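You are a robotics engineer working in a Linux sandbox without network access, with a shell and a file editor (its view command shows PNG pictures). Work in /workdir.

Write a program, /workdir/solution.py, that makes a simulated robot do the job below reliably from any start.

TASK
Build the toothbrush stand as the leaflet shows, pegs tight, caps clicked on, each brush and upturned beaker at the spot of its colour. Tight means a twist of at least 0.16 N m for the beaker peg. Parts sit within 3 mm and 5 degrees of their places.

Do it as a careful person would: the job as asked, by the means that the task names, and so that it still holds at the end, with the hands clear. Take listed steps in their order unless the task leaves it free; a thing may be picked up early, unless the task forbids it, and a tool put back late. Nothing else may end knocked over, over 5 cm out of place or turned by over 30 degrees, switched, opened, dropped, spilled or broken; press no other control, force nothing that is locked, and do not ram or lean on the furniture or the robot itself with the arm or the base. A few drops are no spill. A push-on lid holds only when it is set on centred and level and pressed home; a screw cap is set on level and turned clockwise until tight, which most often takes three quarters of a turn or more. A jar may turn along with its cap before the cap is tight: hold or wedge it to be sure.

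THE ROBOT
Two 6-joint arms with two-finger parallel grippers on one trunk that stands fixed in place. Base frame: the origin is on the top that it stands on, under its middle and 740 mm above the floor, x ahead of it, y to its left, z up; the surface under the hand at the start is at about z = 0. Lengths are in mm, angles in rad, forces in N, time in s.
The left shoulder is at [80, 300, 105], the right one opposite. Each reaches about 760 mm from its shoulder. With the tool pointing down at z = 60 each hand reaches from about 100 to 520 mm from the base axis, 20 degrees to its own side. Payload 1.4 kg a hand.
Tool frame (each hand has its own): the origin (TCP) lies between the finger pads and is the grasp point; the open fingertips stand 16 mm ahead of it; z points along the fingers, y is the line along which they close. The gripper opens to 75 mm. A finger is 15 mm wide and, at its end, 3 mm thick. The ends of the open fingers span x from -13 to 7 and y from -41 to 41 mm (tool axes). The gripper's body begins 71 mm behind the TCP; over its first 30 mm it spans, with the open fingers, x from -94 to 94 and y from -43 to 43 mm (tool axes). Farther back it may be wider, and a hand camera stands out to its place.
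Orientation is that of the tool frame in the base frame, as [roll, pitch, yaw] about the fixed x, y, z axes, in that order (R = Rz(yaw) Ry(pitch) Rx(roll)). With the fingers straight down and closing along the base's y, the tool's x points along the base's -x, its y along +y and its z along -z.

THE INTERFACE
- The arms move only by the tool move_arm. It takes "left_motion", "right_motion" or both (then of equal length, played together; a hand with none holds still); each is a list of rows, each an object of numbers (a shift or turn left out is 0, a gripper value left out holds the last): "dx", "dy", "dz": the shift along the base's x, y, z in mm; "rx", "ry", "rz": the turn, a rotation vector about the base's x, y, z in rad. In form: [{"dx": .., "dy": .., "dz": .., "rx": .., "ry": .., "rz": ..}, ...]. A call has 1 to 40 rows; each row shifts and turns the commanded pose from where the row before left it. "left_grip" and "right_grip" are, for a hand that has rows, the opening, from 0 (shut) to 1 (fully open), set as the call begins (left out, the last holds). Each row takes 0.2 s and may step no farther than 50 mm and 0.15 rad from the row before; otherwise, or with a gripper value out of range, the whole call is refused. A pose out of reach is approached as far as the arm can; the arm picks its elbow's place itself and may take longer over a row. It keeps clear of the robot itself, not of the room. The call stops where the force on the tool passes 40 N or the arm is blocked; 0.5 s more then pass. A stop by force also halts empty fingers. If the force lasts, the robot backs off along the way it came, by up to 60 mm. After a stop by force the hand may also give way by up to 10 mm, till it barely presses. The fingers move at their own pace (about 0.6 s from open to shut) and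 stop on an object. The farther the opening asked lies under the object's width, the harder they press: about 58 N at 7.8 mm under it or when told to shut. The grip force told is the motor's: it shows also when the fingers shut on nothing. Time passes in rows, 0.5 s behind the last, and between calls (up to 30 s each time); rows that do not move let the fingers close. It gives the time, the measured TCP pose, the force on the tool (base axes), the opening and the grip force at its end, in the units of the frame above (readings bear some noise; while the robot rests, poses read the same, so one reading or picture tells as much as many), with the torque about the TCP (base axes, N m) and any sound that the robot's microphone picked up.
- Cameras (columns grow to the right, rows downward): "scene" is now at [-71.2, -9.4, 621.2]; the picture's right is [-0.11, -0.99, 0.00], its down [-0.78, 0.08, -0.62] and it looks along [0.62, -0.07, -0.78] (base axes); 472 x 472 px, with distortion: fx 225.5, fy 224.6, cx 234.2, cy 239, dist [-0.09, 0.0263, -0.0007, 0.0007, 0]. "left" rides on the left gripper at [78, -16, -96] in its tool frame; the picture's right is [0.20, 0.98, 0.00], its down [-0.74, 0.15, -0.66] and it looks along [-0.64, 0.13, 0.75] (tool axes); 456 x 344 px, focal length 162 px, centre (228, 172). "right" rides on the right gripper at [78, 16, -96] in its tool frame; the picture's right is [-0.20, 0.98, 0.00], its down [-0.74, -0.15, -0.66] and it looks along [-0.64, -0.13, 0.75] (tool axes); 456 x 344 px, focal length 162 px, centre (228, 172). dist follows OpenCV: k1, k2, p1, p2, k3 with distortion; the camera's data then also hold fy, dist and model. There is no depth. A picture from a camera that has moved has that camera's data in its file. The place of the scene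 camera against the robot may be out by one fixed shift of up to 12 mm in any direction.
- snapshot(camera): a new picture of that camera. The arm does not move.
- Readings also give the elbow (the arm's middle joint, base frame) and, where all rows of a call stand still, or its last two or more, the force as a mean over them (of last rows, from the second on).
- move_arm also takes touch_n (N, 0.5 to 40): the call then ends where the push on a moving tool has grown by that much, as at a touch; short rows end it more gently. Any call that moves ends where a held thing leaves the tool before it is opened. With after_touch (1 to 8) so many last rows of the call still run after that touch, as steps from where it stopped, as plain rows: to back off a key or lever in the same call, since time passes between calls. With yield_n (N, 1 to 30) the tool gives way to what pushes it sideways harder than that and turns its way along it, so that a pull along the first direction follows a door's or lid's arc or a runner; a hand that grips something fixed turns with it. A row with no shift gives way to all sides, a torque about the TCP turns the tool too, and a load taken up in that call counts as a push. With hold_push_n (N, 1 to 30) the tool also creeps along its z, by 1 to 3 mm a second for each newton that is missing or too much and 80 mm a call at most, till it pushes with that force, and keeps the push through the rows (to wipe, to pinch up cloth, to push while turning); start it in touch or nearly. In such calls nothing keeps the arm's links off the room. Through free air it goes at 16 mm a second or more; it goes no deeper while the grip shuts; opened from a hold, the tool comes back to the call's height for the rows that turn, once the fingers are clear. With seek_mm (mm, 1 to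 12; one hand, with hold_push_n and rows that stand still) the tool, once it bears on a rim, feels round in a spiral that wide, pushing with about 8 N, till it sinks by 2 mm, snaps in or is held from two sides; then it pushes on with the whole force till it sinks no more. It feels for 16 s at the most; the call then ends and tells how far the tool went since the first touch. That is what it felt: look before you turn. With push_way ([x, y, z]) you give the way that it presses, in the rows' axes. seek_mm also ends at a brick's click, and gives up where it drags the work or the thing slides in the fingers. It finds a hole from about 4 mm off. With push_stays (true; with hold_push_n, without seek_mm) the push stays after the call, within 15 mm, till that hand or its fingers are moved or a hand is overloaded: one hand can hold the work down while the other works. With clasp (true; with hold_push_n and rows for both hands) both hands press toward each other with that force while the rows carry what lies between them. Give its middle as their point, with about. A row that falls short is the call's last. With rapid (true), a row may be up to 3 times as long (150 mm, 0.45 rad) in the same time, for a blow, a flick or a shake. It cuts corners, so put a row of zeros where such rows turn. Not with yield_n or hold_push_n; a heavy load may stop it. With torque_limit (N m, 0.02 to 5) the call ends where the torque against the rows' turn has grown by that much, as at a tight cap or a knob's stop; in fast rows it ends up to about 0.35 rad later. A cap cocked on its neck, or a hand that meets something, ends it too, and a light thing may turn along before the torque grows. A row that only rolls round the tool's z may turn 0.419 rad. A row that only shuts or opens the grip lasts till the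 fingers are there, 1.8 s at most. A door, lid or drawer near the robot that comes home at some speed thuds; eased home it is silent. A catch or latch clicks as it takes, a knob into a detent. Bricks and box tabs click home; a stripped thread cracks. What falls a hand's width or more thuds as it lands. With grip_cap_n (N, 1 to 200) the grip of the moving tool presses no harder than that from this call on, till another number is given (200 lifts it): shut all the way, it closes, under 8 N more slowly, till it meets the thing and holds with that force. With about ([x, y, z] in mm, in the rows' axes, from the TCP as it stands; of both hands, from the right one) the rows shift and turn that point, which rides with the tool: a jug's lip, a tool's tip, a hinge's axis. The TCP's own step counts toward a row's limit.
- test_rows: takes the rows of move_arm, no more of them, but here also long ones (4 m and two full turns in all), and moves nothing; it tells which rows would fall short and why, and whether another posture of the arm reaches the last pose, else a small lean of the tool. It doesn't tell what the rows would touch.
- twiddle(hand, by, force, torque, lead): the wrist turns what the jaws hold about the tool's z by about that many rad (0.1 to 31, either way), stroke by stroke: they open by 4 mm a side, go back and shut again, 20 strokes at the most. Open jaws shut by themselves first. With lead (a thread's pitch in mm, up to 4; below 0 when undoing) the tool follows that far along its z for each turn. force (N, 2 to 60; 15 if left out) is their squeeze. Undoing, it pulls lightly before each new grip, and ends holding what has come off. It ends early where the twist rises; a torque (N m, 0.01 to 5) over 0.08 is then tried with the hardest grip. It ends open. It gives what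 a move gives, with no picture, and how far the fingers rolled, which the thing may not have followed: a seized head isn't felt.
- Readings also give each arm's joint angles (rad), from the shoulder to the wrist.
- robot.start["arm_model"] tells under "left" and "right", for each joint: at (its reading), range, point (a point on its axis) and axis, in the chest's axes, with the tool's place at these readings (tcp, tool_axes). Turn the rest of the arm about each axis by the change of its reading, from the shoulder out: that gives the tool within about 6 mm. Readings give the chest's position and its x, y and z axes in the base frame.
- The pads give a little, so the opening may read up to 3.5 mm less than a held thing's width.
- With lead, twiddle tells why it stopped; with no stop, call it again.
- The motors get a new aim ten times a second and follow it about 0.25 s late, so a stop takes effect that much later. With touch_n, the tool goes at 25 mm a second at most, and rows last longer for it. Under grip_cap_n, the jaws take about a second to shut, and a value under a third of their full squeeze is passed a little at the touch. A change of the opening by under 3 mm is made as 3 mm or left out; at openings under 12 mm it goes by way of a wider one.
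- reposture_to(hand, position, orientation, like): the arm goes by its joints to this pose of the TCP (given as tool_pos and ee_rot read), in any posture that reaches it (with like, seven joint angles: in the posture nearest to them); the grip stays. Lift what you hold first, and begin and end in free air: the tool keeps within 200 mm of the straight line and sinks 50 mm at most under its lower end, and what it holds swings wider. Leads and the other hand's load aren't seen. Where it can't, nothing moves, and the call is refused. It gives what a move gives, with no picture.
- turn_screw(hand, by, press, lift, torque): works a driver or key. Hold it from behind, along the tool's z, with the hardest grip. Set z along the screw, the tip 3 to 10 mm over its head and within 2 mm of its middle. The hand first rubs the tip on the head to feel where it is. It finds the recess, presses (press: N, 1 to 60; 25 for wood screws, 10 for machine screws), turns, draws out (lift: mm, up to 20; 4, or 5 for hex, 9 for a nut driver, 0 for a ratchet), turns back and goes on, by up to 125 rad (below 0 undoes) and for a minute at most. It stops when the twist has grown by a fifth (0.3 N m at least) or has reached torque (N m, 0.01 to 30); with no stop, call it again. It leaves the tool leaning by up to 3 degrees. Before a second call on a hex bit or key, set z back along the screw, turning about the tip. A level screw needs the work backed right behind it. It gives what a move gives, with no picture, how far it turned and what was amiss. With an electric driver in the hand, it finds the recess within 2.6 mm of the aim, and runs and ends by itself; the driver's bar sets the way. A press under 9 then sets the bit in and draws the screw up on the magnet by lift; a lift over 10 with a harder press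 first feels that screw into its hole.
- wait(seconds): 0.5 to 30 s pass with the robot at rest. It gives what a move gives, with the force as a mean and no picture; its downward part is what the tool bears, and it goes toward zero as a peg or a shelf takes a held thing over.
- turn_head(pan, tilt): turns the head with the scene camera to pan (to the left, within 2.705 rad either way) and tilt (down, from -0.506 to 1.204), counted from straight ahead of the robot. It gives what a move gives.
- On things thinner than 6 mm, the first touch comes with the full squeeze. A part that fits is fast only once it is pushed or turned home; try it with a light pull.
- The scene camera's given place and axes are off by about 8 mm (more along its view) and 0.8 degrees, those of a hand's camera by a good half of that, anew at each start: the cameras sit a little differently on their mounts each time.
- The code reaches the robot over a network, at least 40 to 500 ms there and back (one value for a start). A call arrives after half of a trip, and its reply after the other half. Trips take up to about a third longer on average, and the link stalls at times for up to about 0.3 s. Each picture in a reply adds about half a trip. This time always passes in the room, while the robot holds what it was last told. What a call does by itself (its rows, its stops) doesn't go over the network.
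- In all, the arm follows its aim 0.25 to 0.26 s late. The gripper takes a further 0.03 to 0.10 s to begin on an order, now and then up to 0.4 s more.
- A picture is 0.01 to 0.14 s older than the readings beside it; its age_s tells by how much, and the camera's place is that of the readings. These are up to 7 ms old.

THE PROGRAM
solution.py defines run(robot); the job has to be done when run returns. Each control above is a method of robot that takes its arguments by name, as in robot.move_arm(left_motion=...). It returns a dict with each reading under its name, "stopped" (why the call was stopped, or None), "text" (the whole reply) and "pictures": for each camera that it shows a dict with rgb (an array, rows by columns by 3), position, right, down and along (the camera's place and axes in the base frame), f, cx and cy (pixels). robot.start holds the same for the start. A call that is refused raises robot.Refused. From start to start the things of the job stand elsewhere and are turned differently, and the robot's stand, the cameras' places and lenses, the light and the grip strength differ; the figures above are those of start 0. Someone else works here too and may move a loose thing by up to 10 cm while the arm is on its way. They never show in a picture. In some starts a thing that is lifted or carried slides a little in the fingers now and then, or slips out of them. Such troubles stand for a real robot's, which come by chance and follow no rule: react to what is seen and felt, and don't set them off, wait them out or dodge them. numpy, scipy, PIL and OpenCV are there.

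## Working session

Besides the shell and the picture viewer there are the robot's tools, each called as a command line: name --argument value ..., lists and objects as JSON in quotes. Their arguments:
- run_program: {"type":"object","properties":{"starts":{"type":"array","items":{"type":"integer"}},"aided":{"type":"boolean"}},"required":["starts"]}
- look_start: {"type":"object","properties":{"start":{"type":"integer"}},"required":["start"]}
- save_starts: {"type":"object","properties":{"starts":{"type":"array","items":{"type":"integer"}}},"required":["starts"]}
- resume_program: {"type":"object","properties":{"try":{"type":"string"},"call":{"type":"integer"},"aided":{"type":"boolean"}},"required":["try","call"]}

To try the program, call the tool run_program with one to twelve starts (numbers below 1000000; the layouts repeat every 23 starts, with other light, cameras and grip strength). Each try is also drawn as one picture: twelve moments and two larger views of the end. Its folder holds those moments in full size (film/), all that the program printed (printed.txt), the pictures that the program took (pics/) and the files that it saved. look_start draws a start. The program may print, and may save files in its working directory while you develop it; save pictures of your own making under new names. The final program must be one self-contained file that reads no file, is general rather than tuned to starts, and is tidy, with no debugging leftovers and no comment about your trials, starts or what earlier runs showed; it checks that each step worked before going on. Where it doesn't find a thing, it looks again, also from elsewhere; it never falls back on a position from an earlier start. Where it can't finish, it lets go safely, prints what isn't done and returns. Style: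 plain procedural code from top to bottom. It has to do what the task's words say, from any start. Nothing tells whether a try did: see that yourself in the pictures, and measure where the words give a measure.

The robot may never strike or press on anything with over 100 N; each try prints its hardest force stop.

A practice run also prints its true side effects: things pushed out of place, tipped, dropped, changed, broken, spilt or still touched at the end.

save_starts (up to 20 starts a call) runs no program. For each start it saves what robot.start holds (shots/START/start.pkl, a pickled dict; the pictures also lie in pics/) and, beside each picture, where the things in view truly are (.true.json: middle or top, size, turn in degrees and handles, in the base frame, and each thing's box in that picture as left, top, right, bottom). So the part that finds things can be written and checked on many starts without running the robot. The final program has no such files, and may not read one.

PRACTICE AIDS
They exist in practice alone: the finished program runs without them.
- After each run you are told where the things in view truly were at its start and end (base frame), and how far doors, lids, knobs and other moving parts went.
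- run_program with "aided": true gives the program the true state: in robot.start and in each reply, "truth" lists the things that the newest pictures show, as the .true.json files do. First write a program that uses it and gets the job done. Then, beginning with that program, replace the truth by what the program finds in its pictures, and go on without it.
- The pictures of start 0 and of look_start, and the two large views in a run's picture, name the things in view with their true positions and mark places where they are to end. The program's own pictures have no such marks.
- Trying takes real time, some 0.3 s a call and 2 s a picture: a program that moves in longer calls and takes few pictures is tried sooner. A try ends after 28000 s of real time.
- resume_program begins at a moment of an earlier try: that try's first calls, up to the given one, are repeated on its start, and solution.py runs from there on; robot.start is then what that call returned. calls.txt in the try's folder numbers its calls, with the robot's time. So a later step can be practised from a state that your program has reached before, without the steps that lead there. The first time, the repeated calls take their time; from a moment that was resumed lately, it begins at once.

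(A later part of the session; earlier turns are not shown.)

```bash
cd /workdir; cat > dev/an7.py <<'E'
import sys; sys.path.insert(0,'dev')
from an5 import *
for x in V: prepv(x)
def rots(a,t):
    v=np.zeros((len(t),3));v[:,a]=t;return Rot.from_rotvec(v).as_matrix()
GR=dict(mount=[4,4,4,.008,.008,.008],base=[3,3,3,.01,.01,.01],off=[.04]*6,dir=[.003]*6,gain=[.015]*6,grav=[.004,.004,.004,.01,.02,.02],links=[2,2,2,2],tilt=[.01]*6,sin=[.02]*12,sin2=[.01]*12,lat=[2]*3)
def model(h,Q,TAU,DIR,p):
    g=lambda k:p.get(k,np.zeros(len(GR[k])))
    q=Q+g('off')+g('dir')*DIR+g('gain')*(Q-[0,.3,1.2,1.2,0,0])+g('grav')*TAU+g('sin')[:6]*np.sin(Q)+g('sin')[6:]*np.cos(Q)+g('sin2')[:6]*np.sin(2*Q)+g('sin2')[6:]*np.cos(2*Q)
    l=g('links');t=g('tilt');la=g('lat');Bs=twist(g('base'))
    P=np.array([60,-300.*SG[h],105])+Bs[:3,3];M=Bs[:3,:3]@rots(2,q[:,0])
    P=P+M@[20+l[3],la[0],0];M=M@Rx(t[0])@rots(1,q[:,1]);P=P+M@[0,0,L1+l[0]]
    M=M@Rx(t[1])@Rz(t[2])@rots(1,q[:,2]);P=P+M@Ry(-B)@[0,0,L2+l[1]]
    M=M@Rx(t[3])@Rz(t[4])@rots(1,q[:,3]);P=P+M@[0,0,L3+l[2]]
    M=M@Rz(t[5])@rots(0,q[:,4]);P=P+M@[la[1],la[2],0];M=M@rots(2,q[:,5]);P=P+M@[OX,0,L4]
    m=twist(g('mount'));return P+M@m[:3,3],M@m[:3,:3]
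def fit2(o,use):
    h=o[0].h;Q=np.array([x.q for x in o]);TAU=np.array([x.tau for x in o]);DIR=np.array([x.dir for x in o])
    Pt=np.array([x.P@twist(x.e) for x in o]);W=np.array([x.W for x in o]);sd=np.concatenate([GR[u] for u in use]);ix=np.cumsum([0]+[len(GR[u]) for u in use])
    un=lambda z:{u:(z*sd)[ix[i]:ix[i+1]] for i,u in enumerate(use)}
    def err(z):
        P,M=model(h,Q,TAU,DIR,un(z))
        return np.c_[np.einsum('nji,nj->ni',M,Pt[:,:3,3]-P),Rot.from_matrix(M.transpose(0,2,1)@Pt[:,:3,:3]).as_rotvec()]
    def f(z):
        r=np.einsum('nij,nj->ni',W,err(z)).ravel();return np.r_[np.sign(r)*np.sqrt(9*np.log1p(r*r/9)),z]
    s=least_squares(f,np.zeros(len(sd)));ev=s.cost+.5*np.linalg.slogdet(s.jac.T@s.jac)[1]
    e=err(s.x);e[:,3:]*=57.3
    return un(s.x),ev,np.median(abs(e),0)*1.48
def go(use,show=False):
    z=[];E=[]
    for run in(0,3,8,11):
      for h in SG:
        p,ev,sd=fit2([x for x in V if x.run==run and x.h==h][:30],use);z.append(ev);E.append(sd)
        if show: print(run,h[0],*[np.where(np.array(GR[u])>.5,p[u],p[u]*1e3).round().astype(int) for u in use])
    print(use,np.array(z).round(),round(sum(z)),np.mean(E,0))
if __name__=='__main__':
    b=['mount','off','dir']
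    for e in([],['base'],['grav'],['links'],['base','grav'],['base','links'],['base','gain'],['base','tilt'],['base','sin'],['base','sin2'],['base','lat'],['grav','links'],['base','grav','links'],['base','grav','links','tilt'],['base','grav','links','gain'],['base','grav','links','sin2']): go(b+e)
    go(b+['base','grav','links'],True)
E
python3 dev/an7.py
```

```text
['mount', 'off', 'dir'] [ 637.  619. 1066.  328.  394. 1096.  616.  857.] 5613 [1.75 1.5  1.45 0.48 0.53 0.25]
['mount', 'off', 'dir', 'base'] [283. 349. 477. 276. 248. 367. 424. 317.] 2742 [0.45 0.7  0.52 0.24 0.21 0.13]
['mount', 'off', 'dir', 'grav'] [587. 561. 980. 280. 336. 930. 581. 723.] 4978 [1.79 1.5  0.93 0.5  0.56 0.24]
['mount', 'off', 'dir', 'links'] [594. 571. 909. 311. 348. 896. 572. 658.] 4858 [1.59 1.44 0.67 0.49 0.62 0.25]
['mount', 'off', 'dir', 'base', 'grav'] [244. 301. 465. 247. 246. 319. 394. 295.] 2509 [0.41 0.57 0.46 0.19 0.17 0.12]
['mount', 'off', 'dir', 'base', 'links'] [266. 335. 474. 258. 250. 350. 401. 309.] 2642 [0.46 0.66 0.49 0.22 0.21 0.12]
['mount', 'off', 'dir', 'base', 'gain'] [246. 326. 465. 258. 251. 313. 384. 299.] 2541 [0.43 0.58 0.44 0.17 0.17 0.11]
['mount', 'off', 'dir', 'base', 'tilt'] [289. 340. 470. 270. 251. 331. 411. 320.] 2681 [0.42 0.68 0.47 0.24 0.19 0.12]
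['mount', 'off', 'dir', 'base', 'sin'] [245. 326. 465. 266. 255. 320. 373. 307.] 2556 [0.45 0.58 0.47 0.18 0.17 0.12]
['mount', 'off', 'dir', 'base', 'sin2'] [249. 326. 466. 268. 258. 329. 377. 310.] 2584 [0.45 0.57 0.46 0.18 0.17 0.12]
['mount', 'off', 'dir', 'base', 'lat'] [266. 350. 467. 265. 245. 361. 411. 313.] 2680 [0.41 0.73 0.47 0.24 0.19 0.12]
['mount', 'off', 'dir', 'grav', 'links'] [574. 497. 946. 284. 331. 853. 565. 648.] 4699 [1.69 1.29 0.79 0.44 0.57 0.23]
['mount', 'off', 'dir', 'base', 'grav', 'links'] [249. 300. 465. 244. 247. 324. 381. 299.] 2508 [0.44 0.58 0.44 0.18 0.18 0.12]
['mount', 'off', 'dir', 'base', 'grav', 'links', 'tilt'] [256. 301. 461. 237. 253. 303. 369. 302.] 2482 [0.38 0.59 0.4  0.17 0.15 0.11]
['mount', 'off', 'dir', 'base', 'grav', 'links', 'gain'] [250. 298. 465. 248. 257. 320. 380. 305.] 2523 [0.44 0.55 0.44 0.17 0.17 0.11]
['mount', 'off', 'dir', 'base', 'grav', 'links', 'sin2'] [253. 307. 473. 253. 261. 325. 364. 316.] 2552 [0.47 0.57 0.41 0.17 0.17 0.12]
0 l [ 2 -4 -1  3 -2  1] [  6 -11   7 -41  14   2] [-2 -1 -1 -1 -2 -3] [ -8  -1  -1   5 -14   0] [ 0  1  1  4 12  2] [ 0  0  1 -1]
0 r [ 2  5  2 -6 10  0] [ -1  16 -37  27  -5  18] [-2 -1  0 -1  0 -3] [  8  -2  -3   2 -20   0] [ 0  0  7  4 39  6] [-1 -1 -3 -1]
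3 l [  5   3 -11  -3  13  -1] [  0   4  -6 -79  -6  -9] [-3  0  0 -1 -2 -3] [-14  -1   3   0 -17   0] [  0   1   4   1  15 -14] [ 0  0  2 -2]
3 r [-1 -1  1  5  8  0] [  3   6 -26  -3  -2  -3] [-3 -1  0 -1 -2 -3] [  2  -1   0   0 -11   0] [ 0  1  5  5 22 -2] [ 1 -1  1 -1]
8 l [  4  -6 -11   8   3   2] [ -4  -9  13  19 -23  34] [-3 -1 -1 -1 -2 -3] [  4  -4  -2   8 -10   0] [  0   1  -2   9  10 -14] [-1  1  1  0]
8 r [ 0  0  2 -6  4  4] [  2   5  -6 -66  10  96] [-2  0  0  0 -2 -2] [-15  -1  -1   6 -21   0] [ 0  2  1  6 17  4] [0 0 0 0]
11 l [  7  -2 -11   3   3   1] [  7  -4  14 -34   9  12] [-2 -1  0 -1 -3 -4] [ -5  -2   2   4 -14   0] [ 0  1  0 14 30 -3] [-2  1 -1 -2]
11 r [ 1 -2 -1  1 -4  1] [ -1   9 -19 -37   0  21] [-3 -1  0 -1 -3 -3] [-11  -1  -2   0 -14   0] [  0   1   2   3  14 -19] [ 0  1  0 -1]
['mount', 'off', 'dir', 'base', 'grav', 'links'] [249. 300. 465. 244. 247. 324. 381. 299.] 2508 [0.44 0.58 0.44 0.18 0.18 0.12]
```

```bash
cd /workdir
python3 - <<'E'
import pickle,cv2,numpy as np
L=pickle.load(open('runs/006_start3/log.pkl','rb'))
S=[e for e in L if e[0]=='snap' and e[1]=='right'][-4:]
print([e[2]['right_finger_gap'] for e in S])
ims=[]
for e in (S[3],S[0],S[1],S[2]):
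    a=e[3]['pictures']['right']['rgb'][120:344,80:380,::-1].astype(np.float32)/255
    ims.append(cv2.resize((a**.55*255).astype(np.uint8),None,fx=3,fy=3,interpolation=cv2.INTER_CUBIC))
cv2.imwrite('v/a.png',np.vstack([np.hstack(ims[:2]),np.hstack(ims[2:])]))
E
```

```text
[50.0, 25.0, 0.0, 74.9]
```

View /workdir/v/a.png

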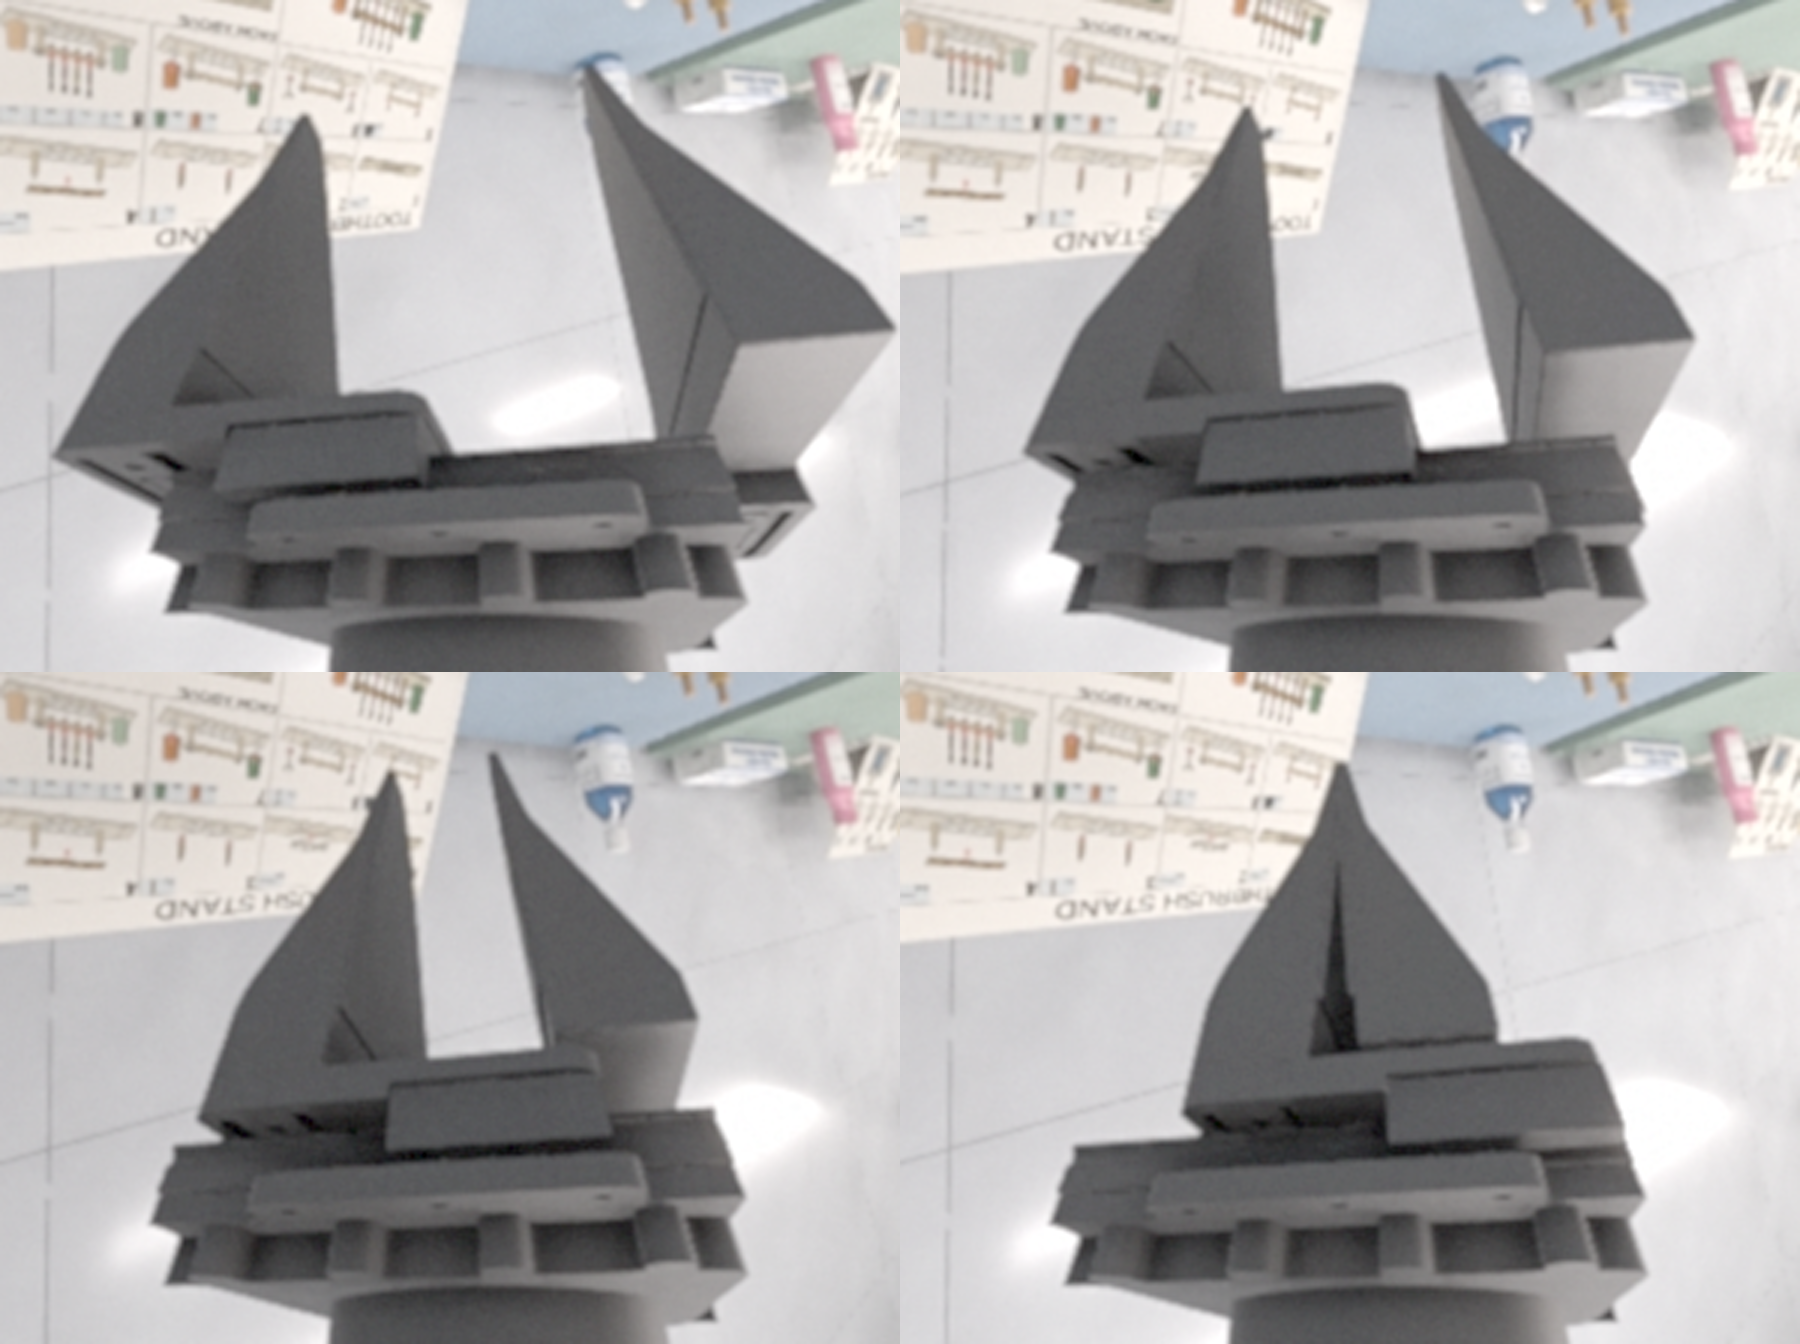

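```bash
cd /workdir; cat > dev/e2.py <<'E'
def run(robot):
    A={h:Arm(robot,h) for h in SG}
    for h,a in A.items():
        sg=SG[h]
        p=a.cmd[:3,3].copy(); yaw=np.arctan2(p[1]+300*sg,p[0]-60)
        a.sync([p[0],p[1],140],a.cmd[:3,:3])
        a.go([p[0],p[1],260],tool(yaw,0.7))
    def view(a,aim,dist,dyaw,tilt,side=0,fw=-0.25,up=True):
        aim=np.array(aim,float);az=np.arctan2(aim[1]+300*SG[a.h],aim[0]-60)
        R=tool(az+dyaw,tilt,side);d=R@np.array([fw,0,1]);d/=np.linalg.norm(d)
        p=aim-d*dist-R@[78,0,-96]
        r=a.go(p,R)
        if r is None: return
        a.last=robot.wait(seconds=0.5);a.snap()
    def high(a,az,r=250):
        a.go([60+r*np.cos(az),-300*SG[a.h]+r*np.sin(az),290],tool(az,0.7))
    l,r=A['left'],A['right']
    # left: peg, caps, posts, dish
    high(l,0.1)
    for dy,t,s in((0,0,0),(1.2,0,0),(-1.2,0,0),(1.3,.3,0),(0,-.2,0)): view(l,[276,324,16],170,dy,t,s)
    for dy,t in((0,0),(1,0.2),(-.5,0)): view(l,[272,191,9],160,dy,t)
    high(l,-0.3)
    for dy,t,s in((0,.4,0),(0.0,.7,0),(.7,.6,0),(-.7,.6,0),(0,.25,0)): view(l,[378,215,75],250,dy,t,s)
    high(l,-0.65)
    for dy,t,s in((0,0,0),(-.6,.2,0),(0,.3,0)): view(l,[416,31,10],175,dy,t,s)
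    high(l,-0.65);high(l,0)
    # right: beakers, bridge, brushes
    high(r,-0.87)
    for dy,t in((0,.1),(0,.4),(-.7,.4)): view(r,[230,-504,60],220,dy,t)
    high(r,-0.87,200);high(r,0.1,190)
    for dy,t,fw in((0,.6,-.1),(0,.9,-.1),(.5,.8,-.1),(-.5,.8,-.1)): view(r,[365,-375,110],290,dy,t,0,fw)
    high(r,0.4,200)
    for dy,t in((0,0.05),(.7,.2),(1.2,.1)): view(r,[433,-171,10],190,dy,t)
    high(r,0.6,230)
    for dy,t in((0,0),(0,.3),(.8,.2)): view(r,[258,-190,20],170,dy,t)
    # hand seen by the other hand
    high(r,0.8,230)
    l.go([230,170,190],tool(-1.3,0.85))
    for yaw in(-0.5,0.3,1.0,1.9,2.7):
        r.go([280,-70,90],tool(yaw,0.0));r.last=robot.wait(seconds=0.5);r.snap();l.last=r.last;l.snap();l.snap('scene')
    r.go([280,-70,90],tool(.3,0));r.path([r.cmd]*3,grip=0);l.snap();r.snap()
    for g in(.15,.3,.5,.75,1):
        r.path([r.cmd]*4,grip=g);r.snap()
    save()
E
cat dev/lib0.py dev/e2.py > solution.py
```

```text
(no output)
```

run_program --starts '[3]'

```text
start 3: the program ran to its end; ended at 165 s after 139 calls; force stops 1, the hardest at 47 N; side effects: none; picture: runs/007_start3/film.png
truly, at the start (base frame, mm): drip dish middle [416.0, 31.0, 10.0], turned -21.0 degrees; brush bridge middle [433.0, -171.0, 6.0], turned 114.0 degrees; bamboo post middle [378.0, 243.0, 65.0], turned -90.0 degrees; bamboo post middle [378.0, 187.0, 65.0], turned -90.0 degrees; green beaker middle [230.0, -504.0, 43.0], turned 167.0 degrees; orange beaker middle [121.0, -169.0, 43.0], turned 175.0 degrees; red toothbrush middle [365.0, -355.0, 97.0], turned -90.0 degrees; yellow toothbrush middle [368.0, -431.0, 97.0], turned -105.0 degrees; pink toothbrush middle [365.0, -315.0, 97.0], turned -90.0 degrees; black toothbrush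 middle [365.0, -395.0, 97.0], turned -90.0 degrees; post cap middle [159.0, 152.0, 9.0], turned -36.0 degrees; beaker peg middle [276.0, 324.0, 16.0], turned -22.0 degrees; post cap middle [272.0, 191.0, 9.0], turned 90.0 degrees; beaker peg middle [447.0, 283.0, 16.0], turned 96.0 degrees; mouthwash bottle middle [703.0, 470.0, 107.0], turned -95.0 degrees; lid middle [703.0, 470.0, 202.0], turned -95.0 degrees
truly, at the end (base frame, mm): drip dish middle [416.0, 31.0, 10.0], turned -21.0 degrees; brush bridge middle [433.0, -171.0, 6.0], turned 114.0 degrees; bamboo post middle [370.0, 234.0, 66.0], turned -90.0 degrees; bamboo post middle [378.0, 187.0, 65.0], turned -90.0 degrees; green beaker middle [230.0, -504.0, 43.0], turned 167.0 degrees; orange beaker middle [121.0, -169.0, 43.0], turned 175.0 degrees; pink toothbrush middle [365.0, -315.0, 97.0], turned -90.0 degrees; post cap middle [159.0, 152.0, 9.0], turned -36.0 degrees; beaker peg middle [276.0, 324.0, 16.0], turned -22.0 degrees; post cap middle [272.0, 191.0, 9.0], turned 90.0 degrees; beaker peg middle [447.0, 283.0, 16.0], turned 96.0 degrees; stand foot middle [258.0, -60.0, 16.0], turned -90.0 degrees; leaflet middle [640.0, -121.0, 133.0], turned -97.0 degrees
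 1, the hardest at 47 N']
left None ['stops so far: 1, the hardest at 47 N']
left None ['stops so far: 1, the hardest at 47 N']
left None ['stops so far: 1, the hardest at 47 N']
left None ['left hand out of reach, approached as far as the arm can: row 7 (row 7: joint 4 at its end (1 is at the shoulder); short by 5.0 mm and 0.052 rad)', 'stops so far: 1, the hardest at 47 N']
left None ['stops so far: 1, the hardest at 47 N']
no ik left [444.36833075   9.56437929  83.77493753]
left None ['stops so far: 1, the hardest at 47 N']
left None ['stops so far: 1, the hardest at 47 N']
left None ['stops so far: 1, the hardest at 47 N']
left None ['stops so far: 1, the hardest at 47 N']
right None ['stops so far: 1, the hardest at 47 N']
right None ['stops so far: 1, the hardest at 47 N']
right None ['stops so far: 1, the hardest at 47 N']
right None ['stops so far: 1, the hardest at 47 N']
right None ['stops so far: 1, the hardest at 47 N']
right None ['stops so far: 1, the hardest at 47 N']
right None ['stops so far: 1, the hardest at 47 N']
right None ['stops so far: 1, the hardest at 47 N']
right None ['stops so far: 1, the hardest at 47 N']
right None ['stops so far: 1, the hardest at 47 N']
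right None ['stops so far: 1, the hardest at 47 N']
right None ['stops so far: 1, the hardest at 47 N']
right None ['stops so far: 1, the hardest at 47 N']
right None ['stops so far: 1, the hardest at 47 N']
right None ['stops so far: 1, the hardest at 47 N']
right None ['stops so far: 1, the hardest at 47 N']
right None ['stops so far: 1, the hardest at 47 N']
right None ['stops so far: 1, the hardest at 47 N']
right None ['stops so far: 1, the hardest at 47 N']
left None ['left hand out of reach, approached as far as the arm can: row 15 (row 15: joint 4 at its end (1 is at the shoulder); short by 5.0 mm and 0.035 rad)', 'stops so far: 1, the hardest at 47 N']
right None ['stops so far: 1, the hardest at 47 N']
right None ['stops so far: 1, the hardest at 47 N']
right None ['stops so far: 1, the hardest at 47 N']
right None ['stops so far: 1, the hardest at 47 N']
right None ['stops so far: 1, the hardest at 47 N']
right None ['stops so far: 1, the hardest at 47 N']
right None ['stops so far: 1, the hardest at 47 N']
right None ['stops so far: 1, the hardest at 47 N']
right None ['stops so far: 1, the hardest at 47 N']
right None ['stops so far: 1, the hardest at 47 N']
right None ['stops so far: 1, the hardest at 47 N']
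right None ['stops so far: 1, the hardest at 47 N']
```

```bash
cd /workdir; grep -v "None \['stops so far" runs/007_start3/printed.txt | cut -c1-250 | head; python3 - <<'E'
import pickle,cv2,numpy as np
L=pickle.load(open('runs/007_start3/log.pkl','rb'))
S=[e for e in L if e[0]=='snap']
print(len(S))
def mont(idx,name,nc,crop=(0,200,60,400),f=1.35):
    ims=[]
    for i in idx:
        e=S[i];a=e[3]['pictures'][e[1]]['rgb'][crop[0]:crop[1],crop[2]:crop[3],::-1]
        a=cv2.resize(a,None,fx=f,fy=f,interpolation=cv2.INTER_CUBIC);cv2.putText(a,str(i),(3,15),0,.5,(0,255,255));ims.append(a)
    while len(ims)%nc: ims.append(ims[0]*0)
    cv2.imwrite(name,np.vstack([np.hstack(ims[i:i+nc]) for i in range(0,len(ims),nc)]))
mont(range(0,28),'v/a.png',5,f=1.1)
print([(i,e[1]) for i,e in enumerate(S)][26:])
E
```

```text
left stopped in row 6 (left hand): the force on the tool passed its limit at 47 N (the readings are from after the stop); the commanded pose is now the measured one ['stops so far: 1, the hardest at 47 N', 'stopped in row 6 (left hand): the force on 
left None ['left hand out of reach, approached as far as the arm can: row 7 (row 7: joint 4 at its end (1 is at the shoulder); short by 5.0 mm and 0.052 rad)', 'stops so far: 1, the hardest at 47 N']
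no ik left [444.36833075   9.56437929  83.77493753]
left None ['left hand out of reach, approached as far as the arm can: row 15 (row 15: joint 4 at its end (1 is at the shoulder); short by 5.0 mm and 0.035 rad)', 'stops so far: 1, the hardest at 47 N']
50
[(26, 'right'), (27, 'right'), (28, 'right'), (29, 'left'), (30, 'scene'), (31, 'right'), (32, 'left'), (33, 'scene'), (34, 'right'), (35, 'left'), (36, 'scene'), (37, 'right'), (38, 'left'), (39, 'scene'), (40, 'right'), (41, 'left'), (42, 'scene'), (43, 'left'), (44, 'right'), (45, 'right'), (46, 'right'), (47, 'right'), (48, 'right'), (49, 'right')]
```

View /workdir/v/a.png

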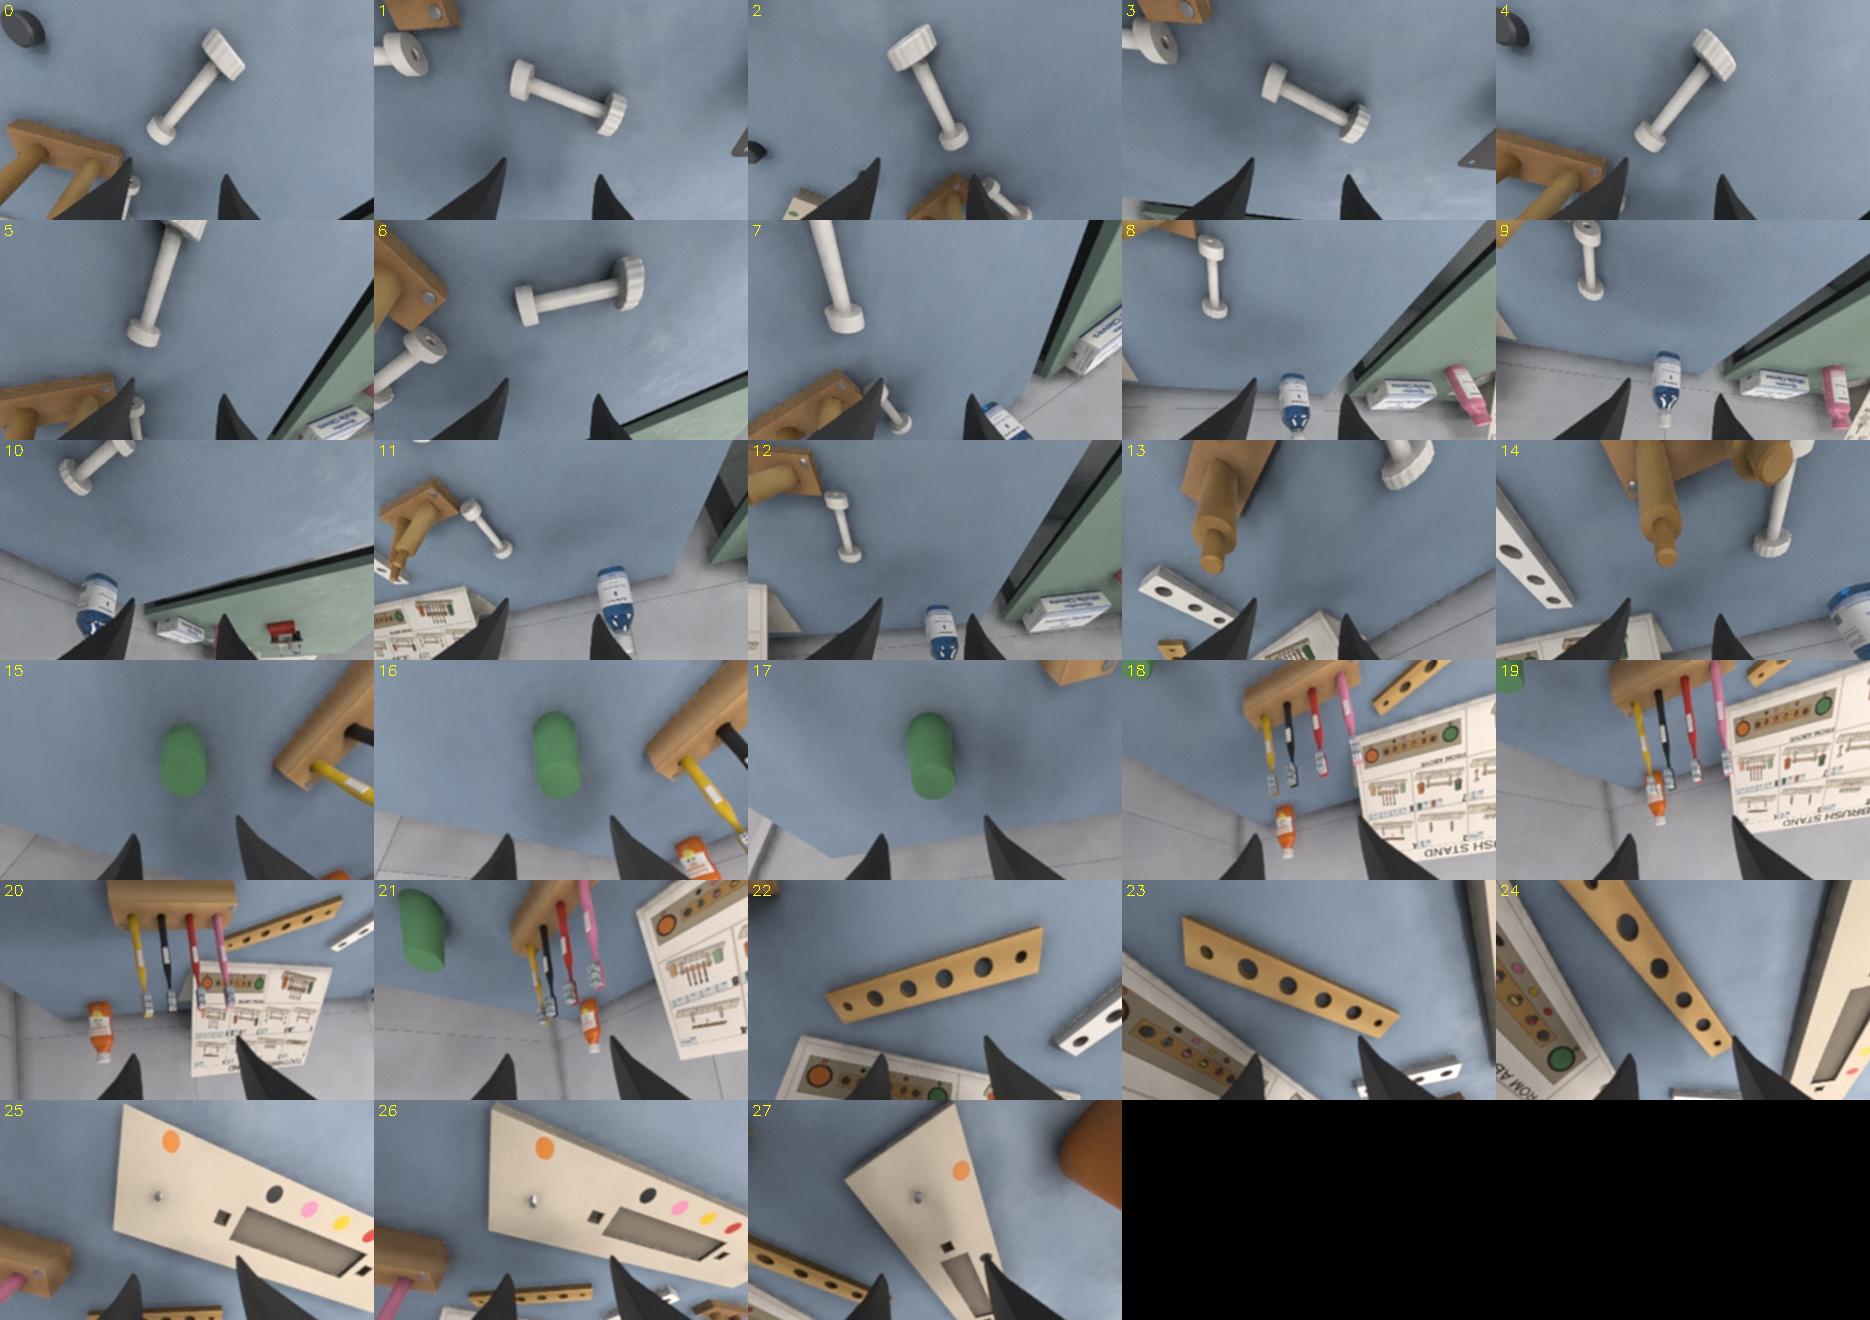

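```bash
cd /workdir; python3 - <<'E'
import pickle,cv2,numpy as np
L=pickle.load(open('runs/007_start3/log.pkl','rb'))
S=[e for e in L if e[0]=='snap']
def mont(idx,name,nc,crop=(0,200,60,400),f=1.35):
    ims=[]
    for i in idx:
        e=S[i];a=e[3]['pictures'][e[1]]['rgb'][crop[0]:crop[1],crop[2]:crop[3],::-1]
        a=((a/255.)**.6*255).astype(np.uint8)
        a=cv2.resize(a,None,fx=f,fy=f,interpolation=cv2.INTER_CUBIC);cv2.putText(a,str(i),(3,15),0,.5,(0,255,255));ims.append(a)
    while len(ims)%nc: ims.append(ims[0]*0)
    cv2.imwrite(name,np.vstack([np.hstack(ims[i:i+nc]) for i in range(0,len(ims),nc)]))
mont([30,33,36,39,42],'v/a.png',3,(20,260,130,370),2.4)
E
```

```text
(no output)
```

View /workdir/v/a.png

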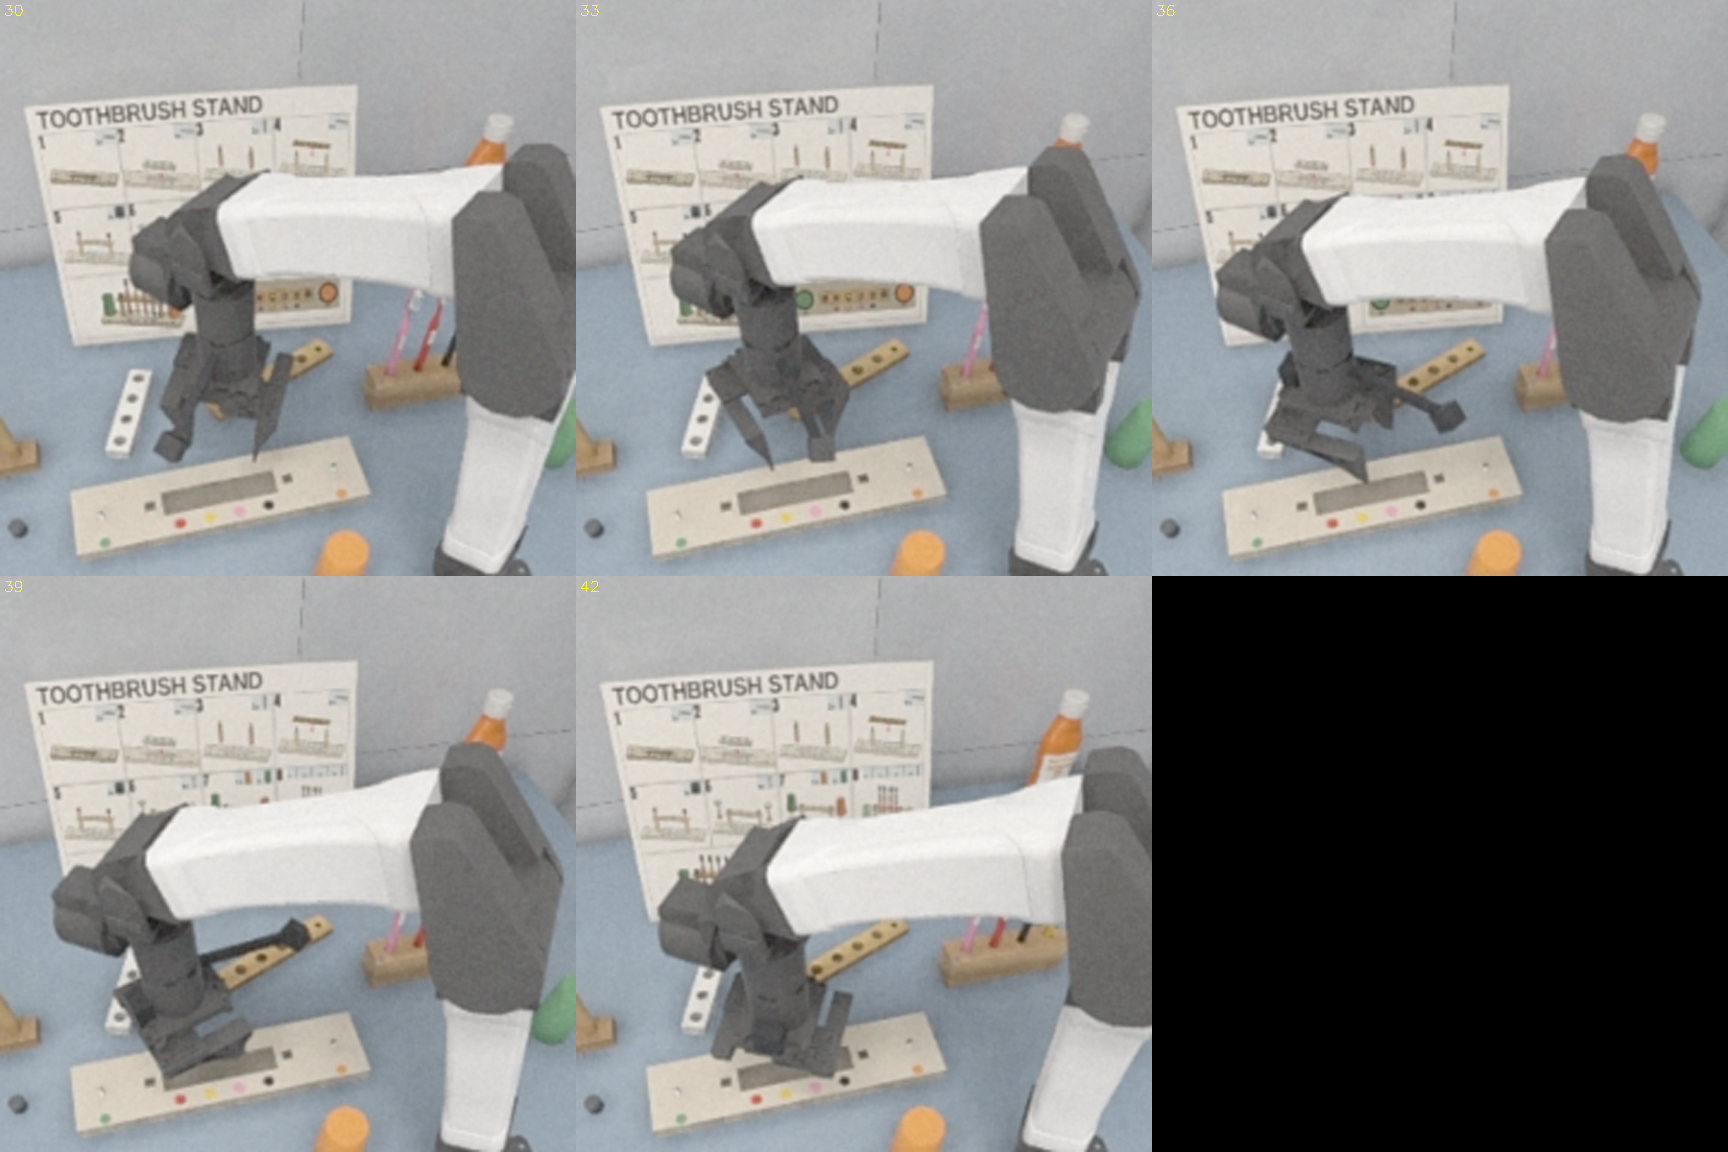

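```bash
cd /workdir; python3 - <<'E'
import pickle,cv2,numpy as np
L=pickle.load(open('runs/007_start3/log.pkl','rb'))
S=[e for e in L if e[0]=='snap']
def mont(idx,name,nc,crop=(0,200,60,400),f=1.35):
    ims=[]
    for i in idx:
        e=S[i];a=e[3]['pictures'][e[1]]['rgb'][crop[0]:crop[1],crop[2]:crop[3],::-1][::-1,::-1]
        a=((a/255.)**.6*255).astype(np.uint8)
        a=cv2.resize(a,None,fx=f,fy=f,interpolation=cv2.INTER_CUBIC);cv2.putText(a,str(i),(3,15),0,.5,(0,255,255));ims.append(a)
    while len(ims)%nc: ims.append(ims[0]*0)
    cv2.imwrite(name,np.vstack([np.hstack(ims[i:i+nc]) for i in range(0,len(ims),nc)]))
mont([29,32,35,38,41,43],'v/a.png',3,(60,290,90,370),2.1)
E
```

```text
(no output)
```

View /workdir/v/a.png

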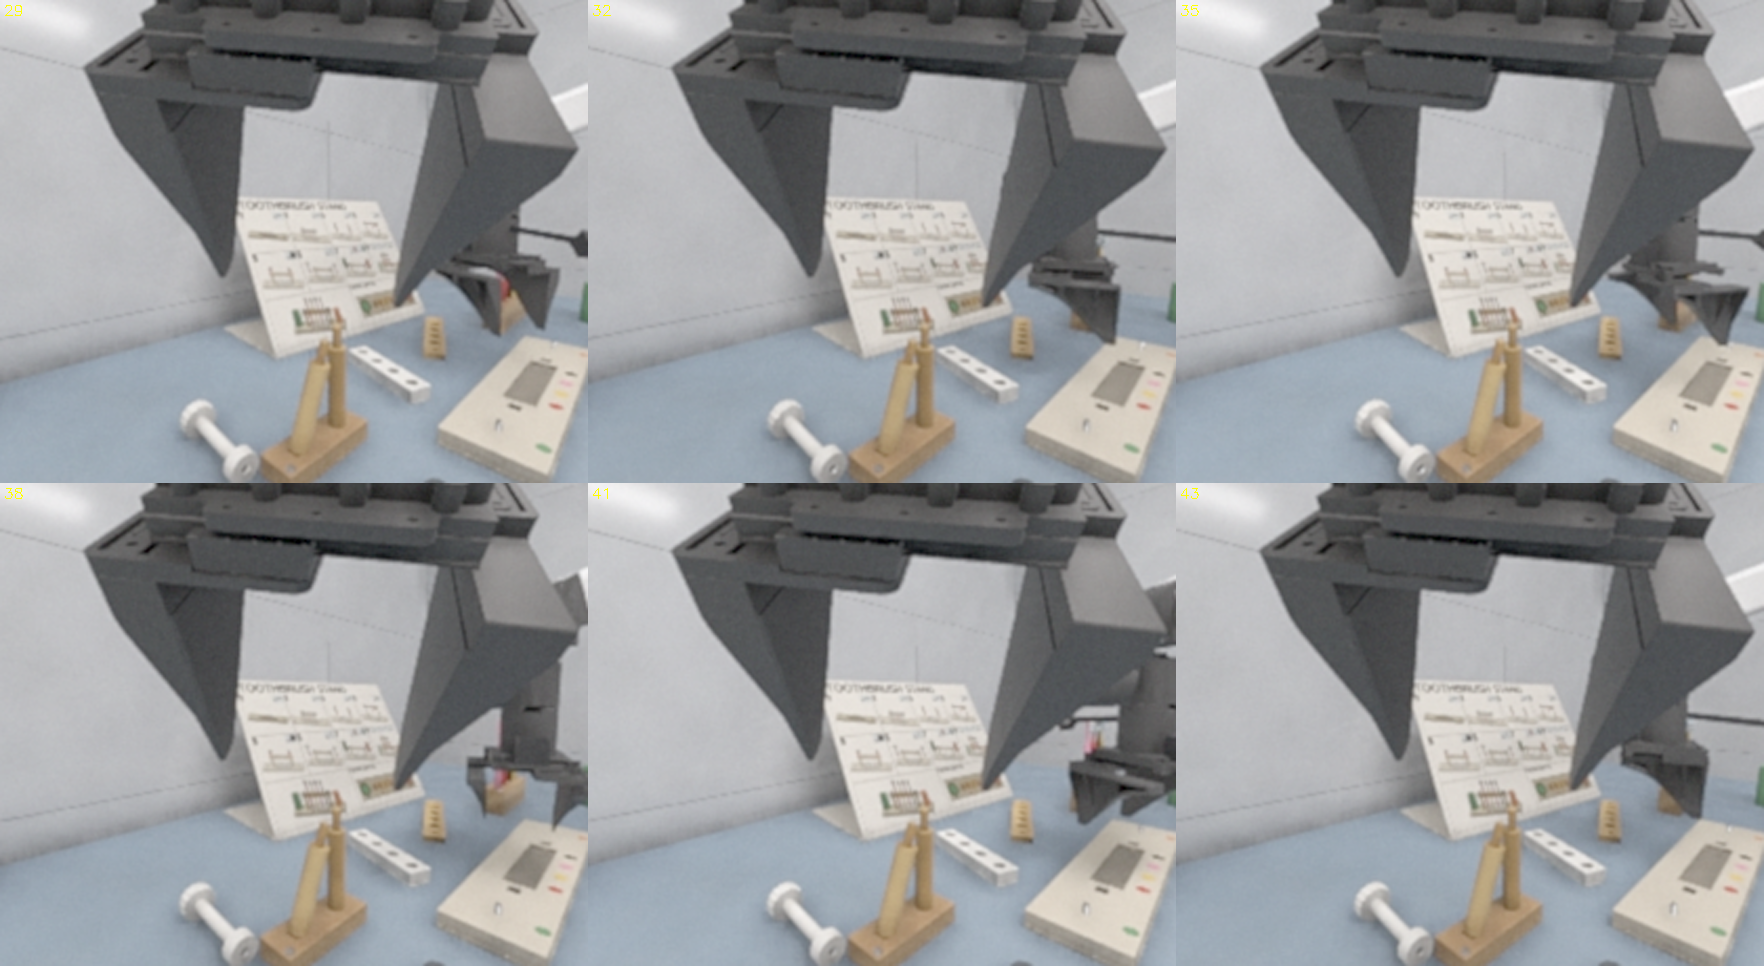

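```bash
cd /workdir; cat > dev/an8.py <<'E'
import sys; sys.path.insert(0,'dev')
from an5 import *
X=twist(np.array([-1,-1,1,.005,.008,0]))@mount('right')
np.set_printoptions(precision=1)
gaps=[74.9,50,25,0]
for name,sg,pts in [('Atip',-1,[(304,115),(348,105),(392,98),(438,90)]),('Btip',1,[(588,65),(541,74),(494,81),(445,90)]),('Bout',1,[(897,327),(794,337),(697,349),(598,362)]),('Bin',1,[(738,345),(645,354)]),('Bknee',1,[(860,277),(768,292),(680,300),(583,308)]),('Bknee2',1,[(640,123),(578,135),(527,148),(470,153)]),('Aout',-1,[(54,457),(126,452),(198,443),(284,438)]),('Aknee',-1,[(127,330),(182,328),(240,330),(310,330)]),('Aknee2',-1,[(265,175),(320,165),(362,163)]),('A inner back',-1,[(337,393),(381,390),(427,385)]),('B inner back',1,[(657,437),(607,440),(545,375)]),('Bpad',1,[(707,293),(623,306)])]:
    uv=np.array(pts)/3+[80,120]-.5
    f=lambda p:np.concatenate([pix(cam,ap(inv(X),p+[0,sg*g/2,0]))-u for g,u in zip(gaps,uv)])
    s=least_squares(f,np.array([0,0,-20.]));print(name,s.x,np.abs(s.fun).max().round(1))
E
python3 dev/an8.py
```

```text
Atip [ 7.7 -0.7 12.2] 0.5
Btip [ 6.1  1.1 14.4] 0.5
Bout [  8.   23.5 -62.8] 1.7
Bin [  5.4   5.  -61.7] 0.1
Bknee [  8.6  23.3 -55.7] 1.8
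Bknee2 [  4.4   6.4 -10.9] 1.3
Aout [  6.8 -22.3 -69.9] 1.3
Aknee [  1.4 -26.1 -47.6] 3.5
Aknee2 [ 4.5 -6.8 -7.9] 1.6
A inner back [-49.5  -2.7 -38.3] 0.2
B inner back [-52.5   2.6 -48.3] 15.5
Bpad [  5.2   4.2 -53.5] 0.7
```

```bash
cd /workdir
for g in 1.6 2.2; do sed "s|cam.im=im$|cam.im=(im/255)**$g*255|; s|np.minimum(g,60)|np.minimum(g*1.5,60)|; s|box(0,0,z-.02,z,360,90,'foot')|box(0,0,z-.02,z,360,90,'foot')|" dev/an3.py > dev/an3g.py; python3 dev/an3g.py | head -2; python3 dev/an4.py | head -8 | cut -c1-170 | sed -n '1p;4p;6p;7p'; done; python3 - <<'E'
import sys; sys.path.insert(0,'dev')
from an7 import *
go(['mount','off','dir','base','grav'],True)
E
```

```text
0 left n 94 frac [0.8  0.83 0.87 0.88] mad [0.08 0.11 0.11 0.12]
0 right n 121 frac [0.68 0.74 0.76 0.77] mad [0.08 0.1  0.1  0.11]
0 l [141.66  33.57  86.29  12.87 -31.96  13.93  18.06  54.15 145.55 -36.51  12.85] df,cx,cy,k1%,bias [-0.56  0.03 -0.86 -0.06  0.09]
3 r [141.69  33.42  86.28  12.71 -31.99  13.87  18.06  54.16 145.72 -36.44  12.69] df,cx,cy,k1%,bias [-0.41  0.28 -0.68  0.01  0.14]
8 r [141.76  33.58  86.32  12.83 -31.92  13.98  18.07  54.21 145.66 -36.43  12.95] df,cx,cy,k1%,bias [ 0.18  0.52  0.43 -0.05  0.11]
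11 l [141.79  33.6   86.31  12.9  -31.96  13.98  18.03  54.09 145.54 -36.55  12.82] df,cx,cy,k1%,bias [-0.66 -0.18 -0.78 -0.04  0.09]
0 left n 94 frac [0.79 0.82 0.87 0.88] mad [0.07 0.11 0.12 0.12]
0 right n 121 frac [0.65 0.67 0.73 0.76] mad [0.08 0.1  0.1  0.1 ]
0 l [141.7   33.59  86.29  12.94 -31.96  14.02  18.04  54.15 145.53 -36.5   12.9 ] df,cx,cy,k1%,bias [-0.52  0.05 -0.84 -0.06  0.06]
3 r [141.82  33.49  86.32  12.85 -31.98  13.94  18.07  54.18 145.73 -36.4   12.71] df,cx,cy,k1%,bias [-0.4   0.27 -0.69  0.02  0.08]
8 r [141.84  33.59  86.34  12.92 -31.92  14.05  18.07  54.22 145.65 -36.42  12.99] df,cx,cy,k1%,bias [ 0.22  0.5   0.46 -0.04  0.07]
11 l [141.8   33.6   86.31  12.95 -31.97  14.06  18.03  54.09 145.52 -36.54  12.82] df,cx,cy,k1%,bias [-0.61 -0.18 -0.71 -0.04  0.07]
0 l [ 2 -4 -1  3 -2  1] [  7 -13   6 -41  14   3] [-2 -1 -1 -1 -2 -3] [ -8  -1  -2   6 -16   0] [ 0  1  2  2 11  4]
0 r [ 2  5  2 -6  9  0] [ -1   7 -38  32  -5  18] [-2 -1  0 -1 -1 -3] [  7  -2  -3   0 -22   0] [ 0  1  8  8 36  8]
3 l [ 6  3 -9 -3 13 -1] [ -1   4 -10 -76  -6  -9] [-3  0  0 -1 -2 -3] [-15   0   1   0 -22   0] [ 0  1  4  0 18 -9]
3 r [-1 -1  1  4  7  0] [  1   0 -14   0  -1  -5] [-3 -1  0 -1 -2 -3] [  1  -1  -2   0 -15   0] [ 0  1  3  7 21  8]
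8 l [  5  -7 -11   8   3   3] [ -4  -3   1  20 -23  34] [-3 -1 -1 -1 -2 -3] [  3  -3  -4   7 -16   0] [  0   1  -1   6  12 -11]
8 r [ 0  0  2 -6  3  4] [  2   5 -10 -64  10  95] [-3  0  0 -1 -2 -2] [-16  -2  -2   6 -23   0] [ 0  2  2  5 16  5]
11 l [ 7 -2 -9  3  3  1] [  3  -3  -2 -35   8   9] [-3 -1  0 -1 -2 -4] [ -5   1   3   3 -18   0] [  0   1   3  11  35 -10]
11 r [ 1 -2 -1  2 -4  1] [ -2   9 -32 -33   0  20] [-3 -1  0 -1 -3 -3] [-12  -1  -3  -1 -17   0] [  0   1   4   3  13 -16]
['mount', 'off', 'dir', 'base', 'grav'] [245. 294. 499. 231. 238. 324. 390. 281.] 2503 [0.35 0.5  0.39 0.16 0.14 0.1 ]
```

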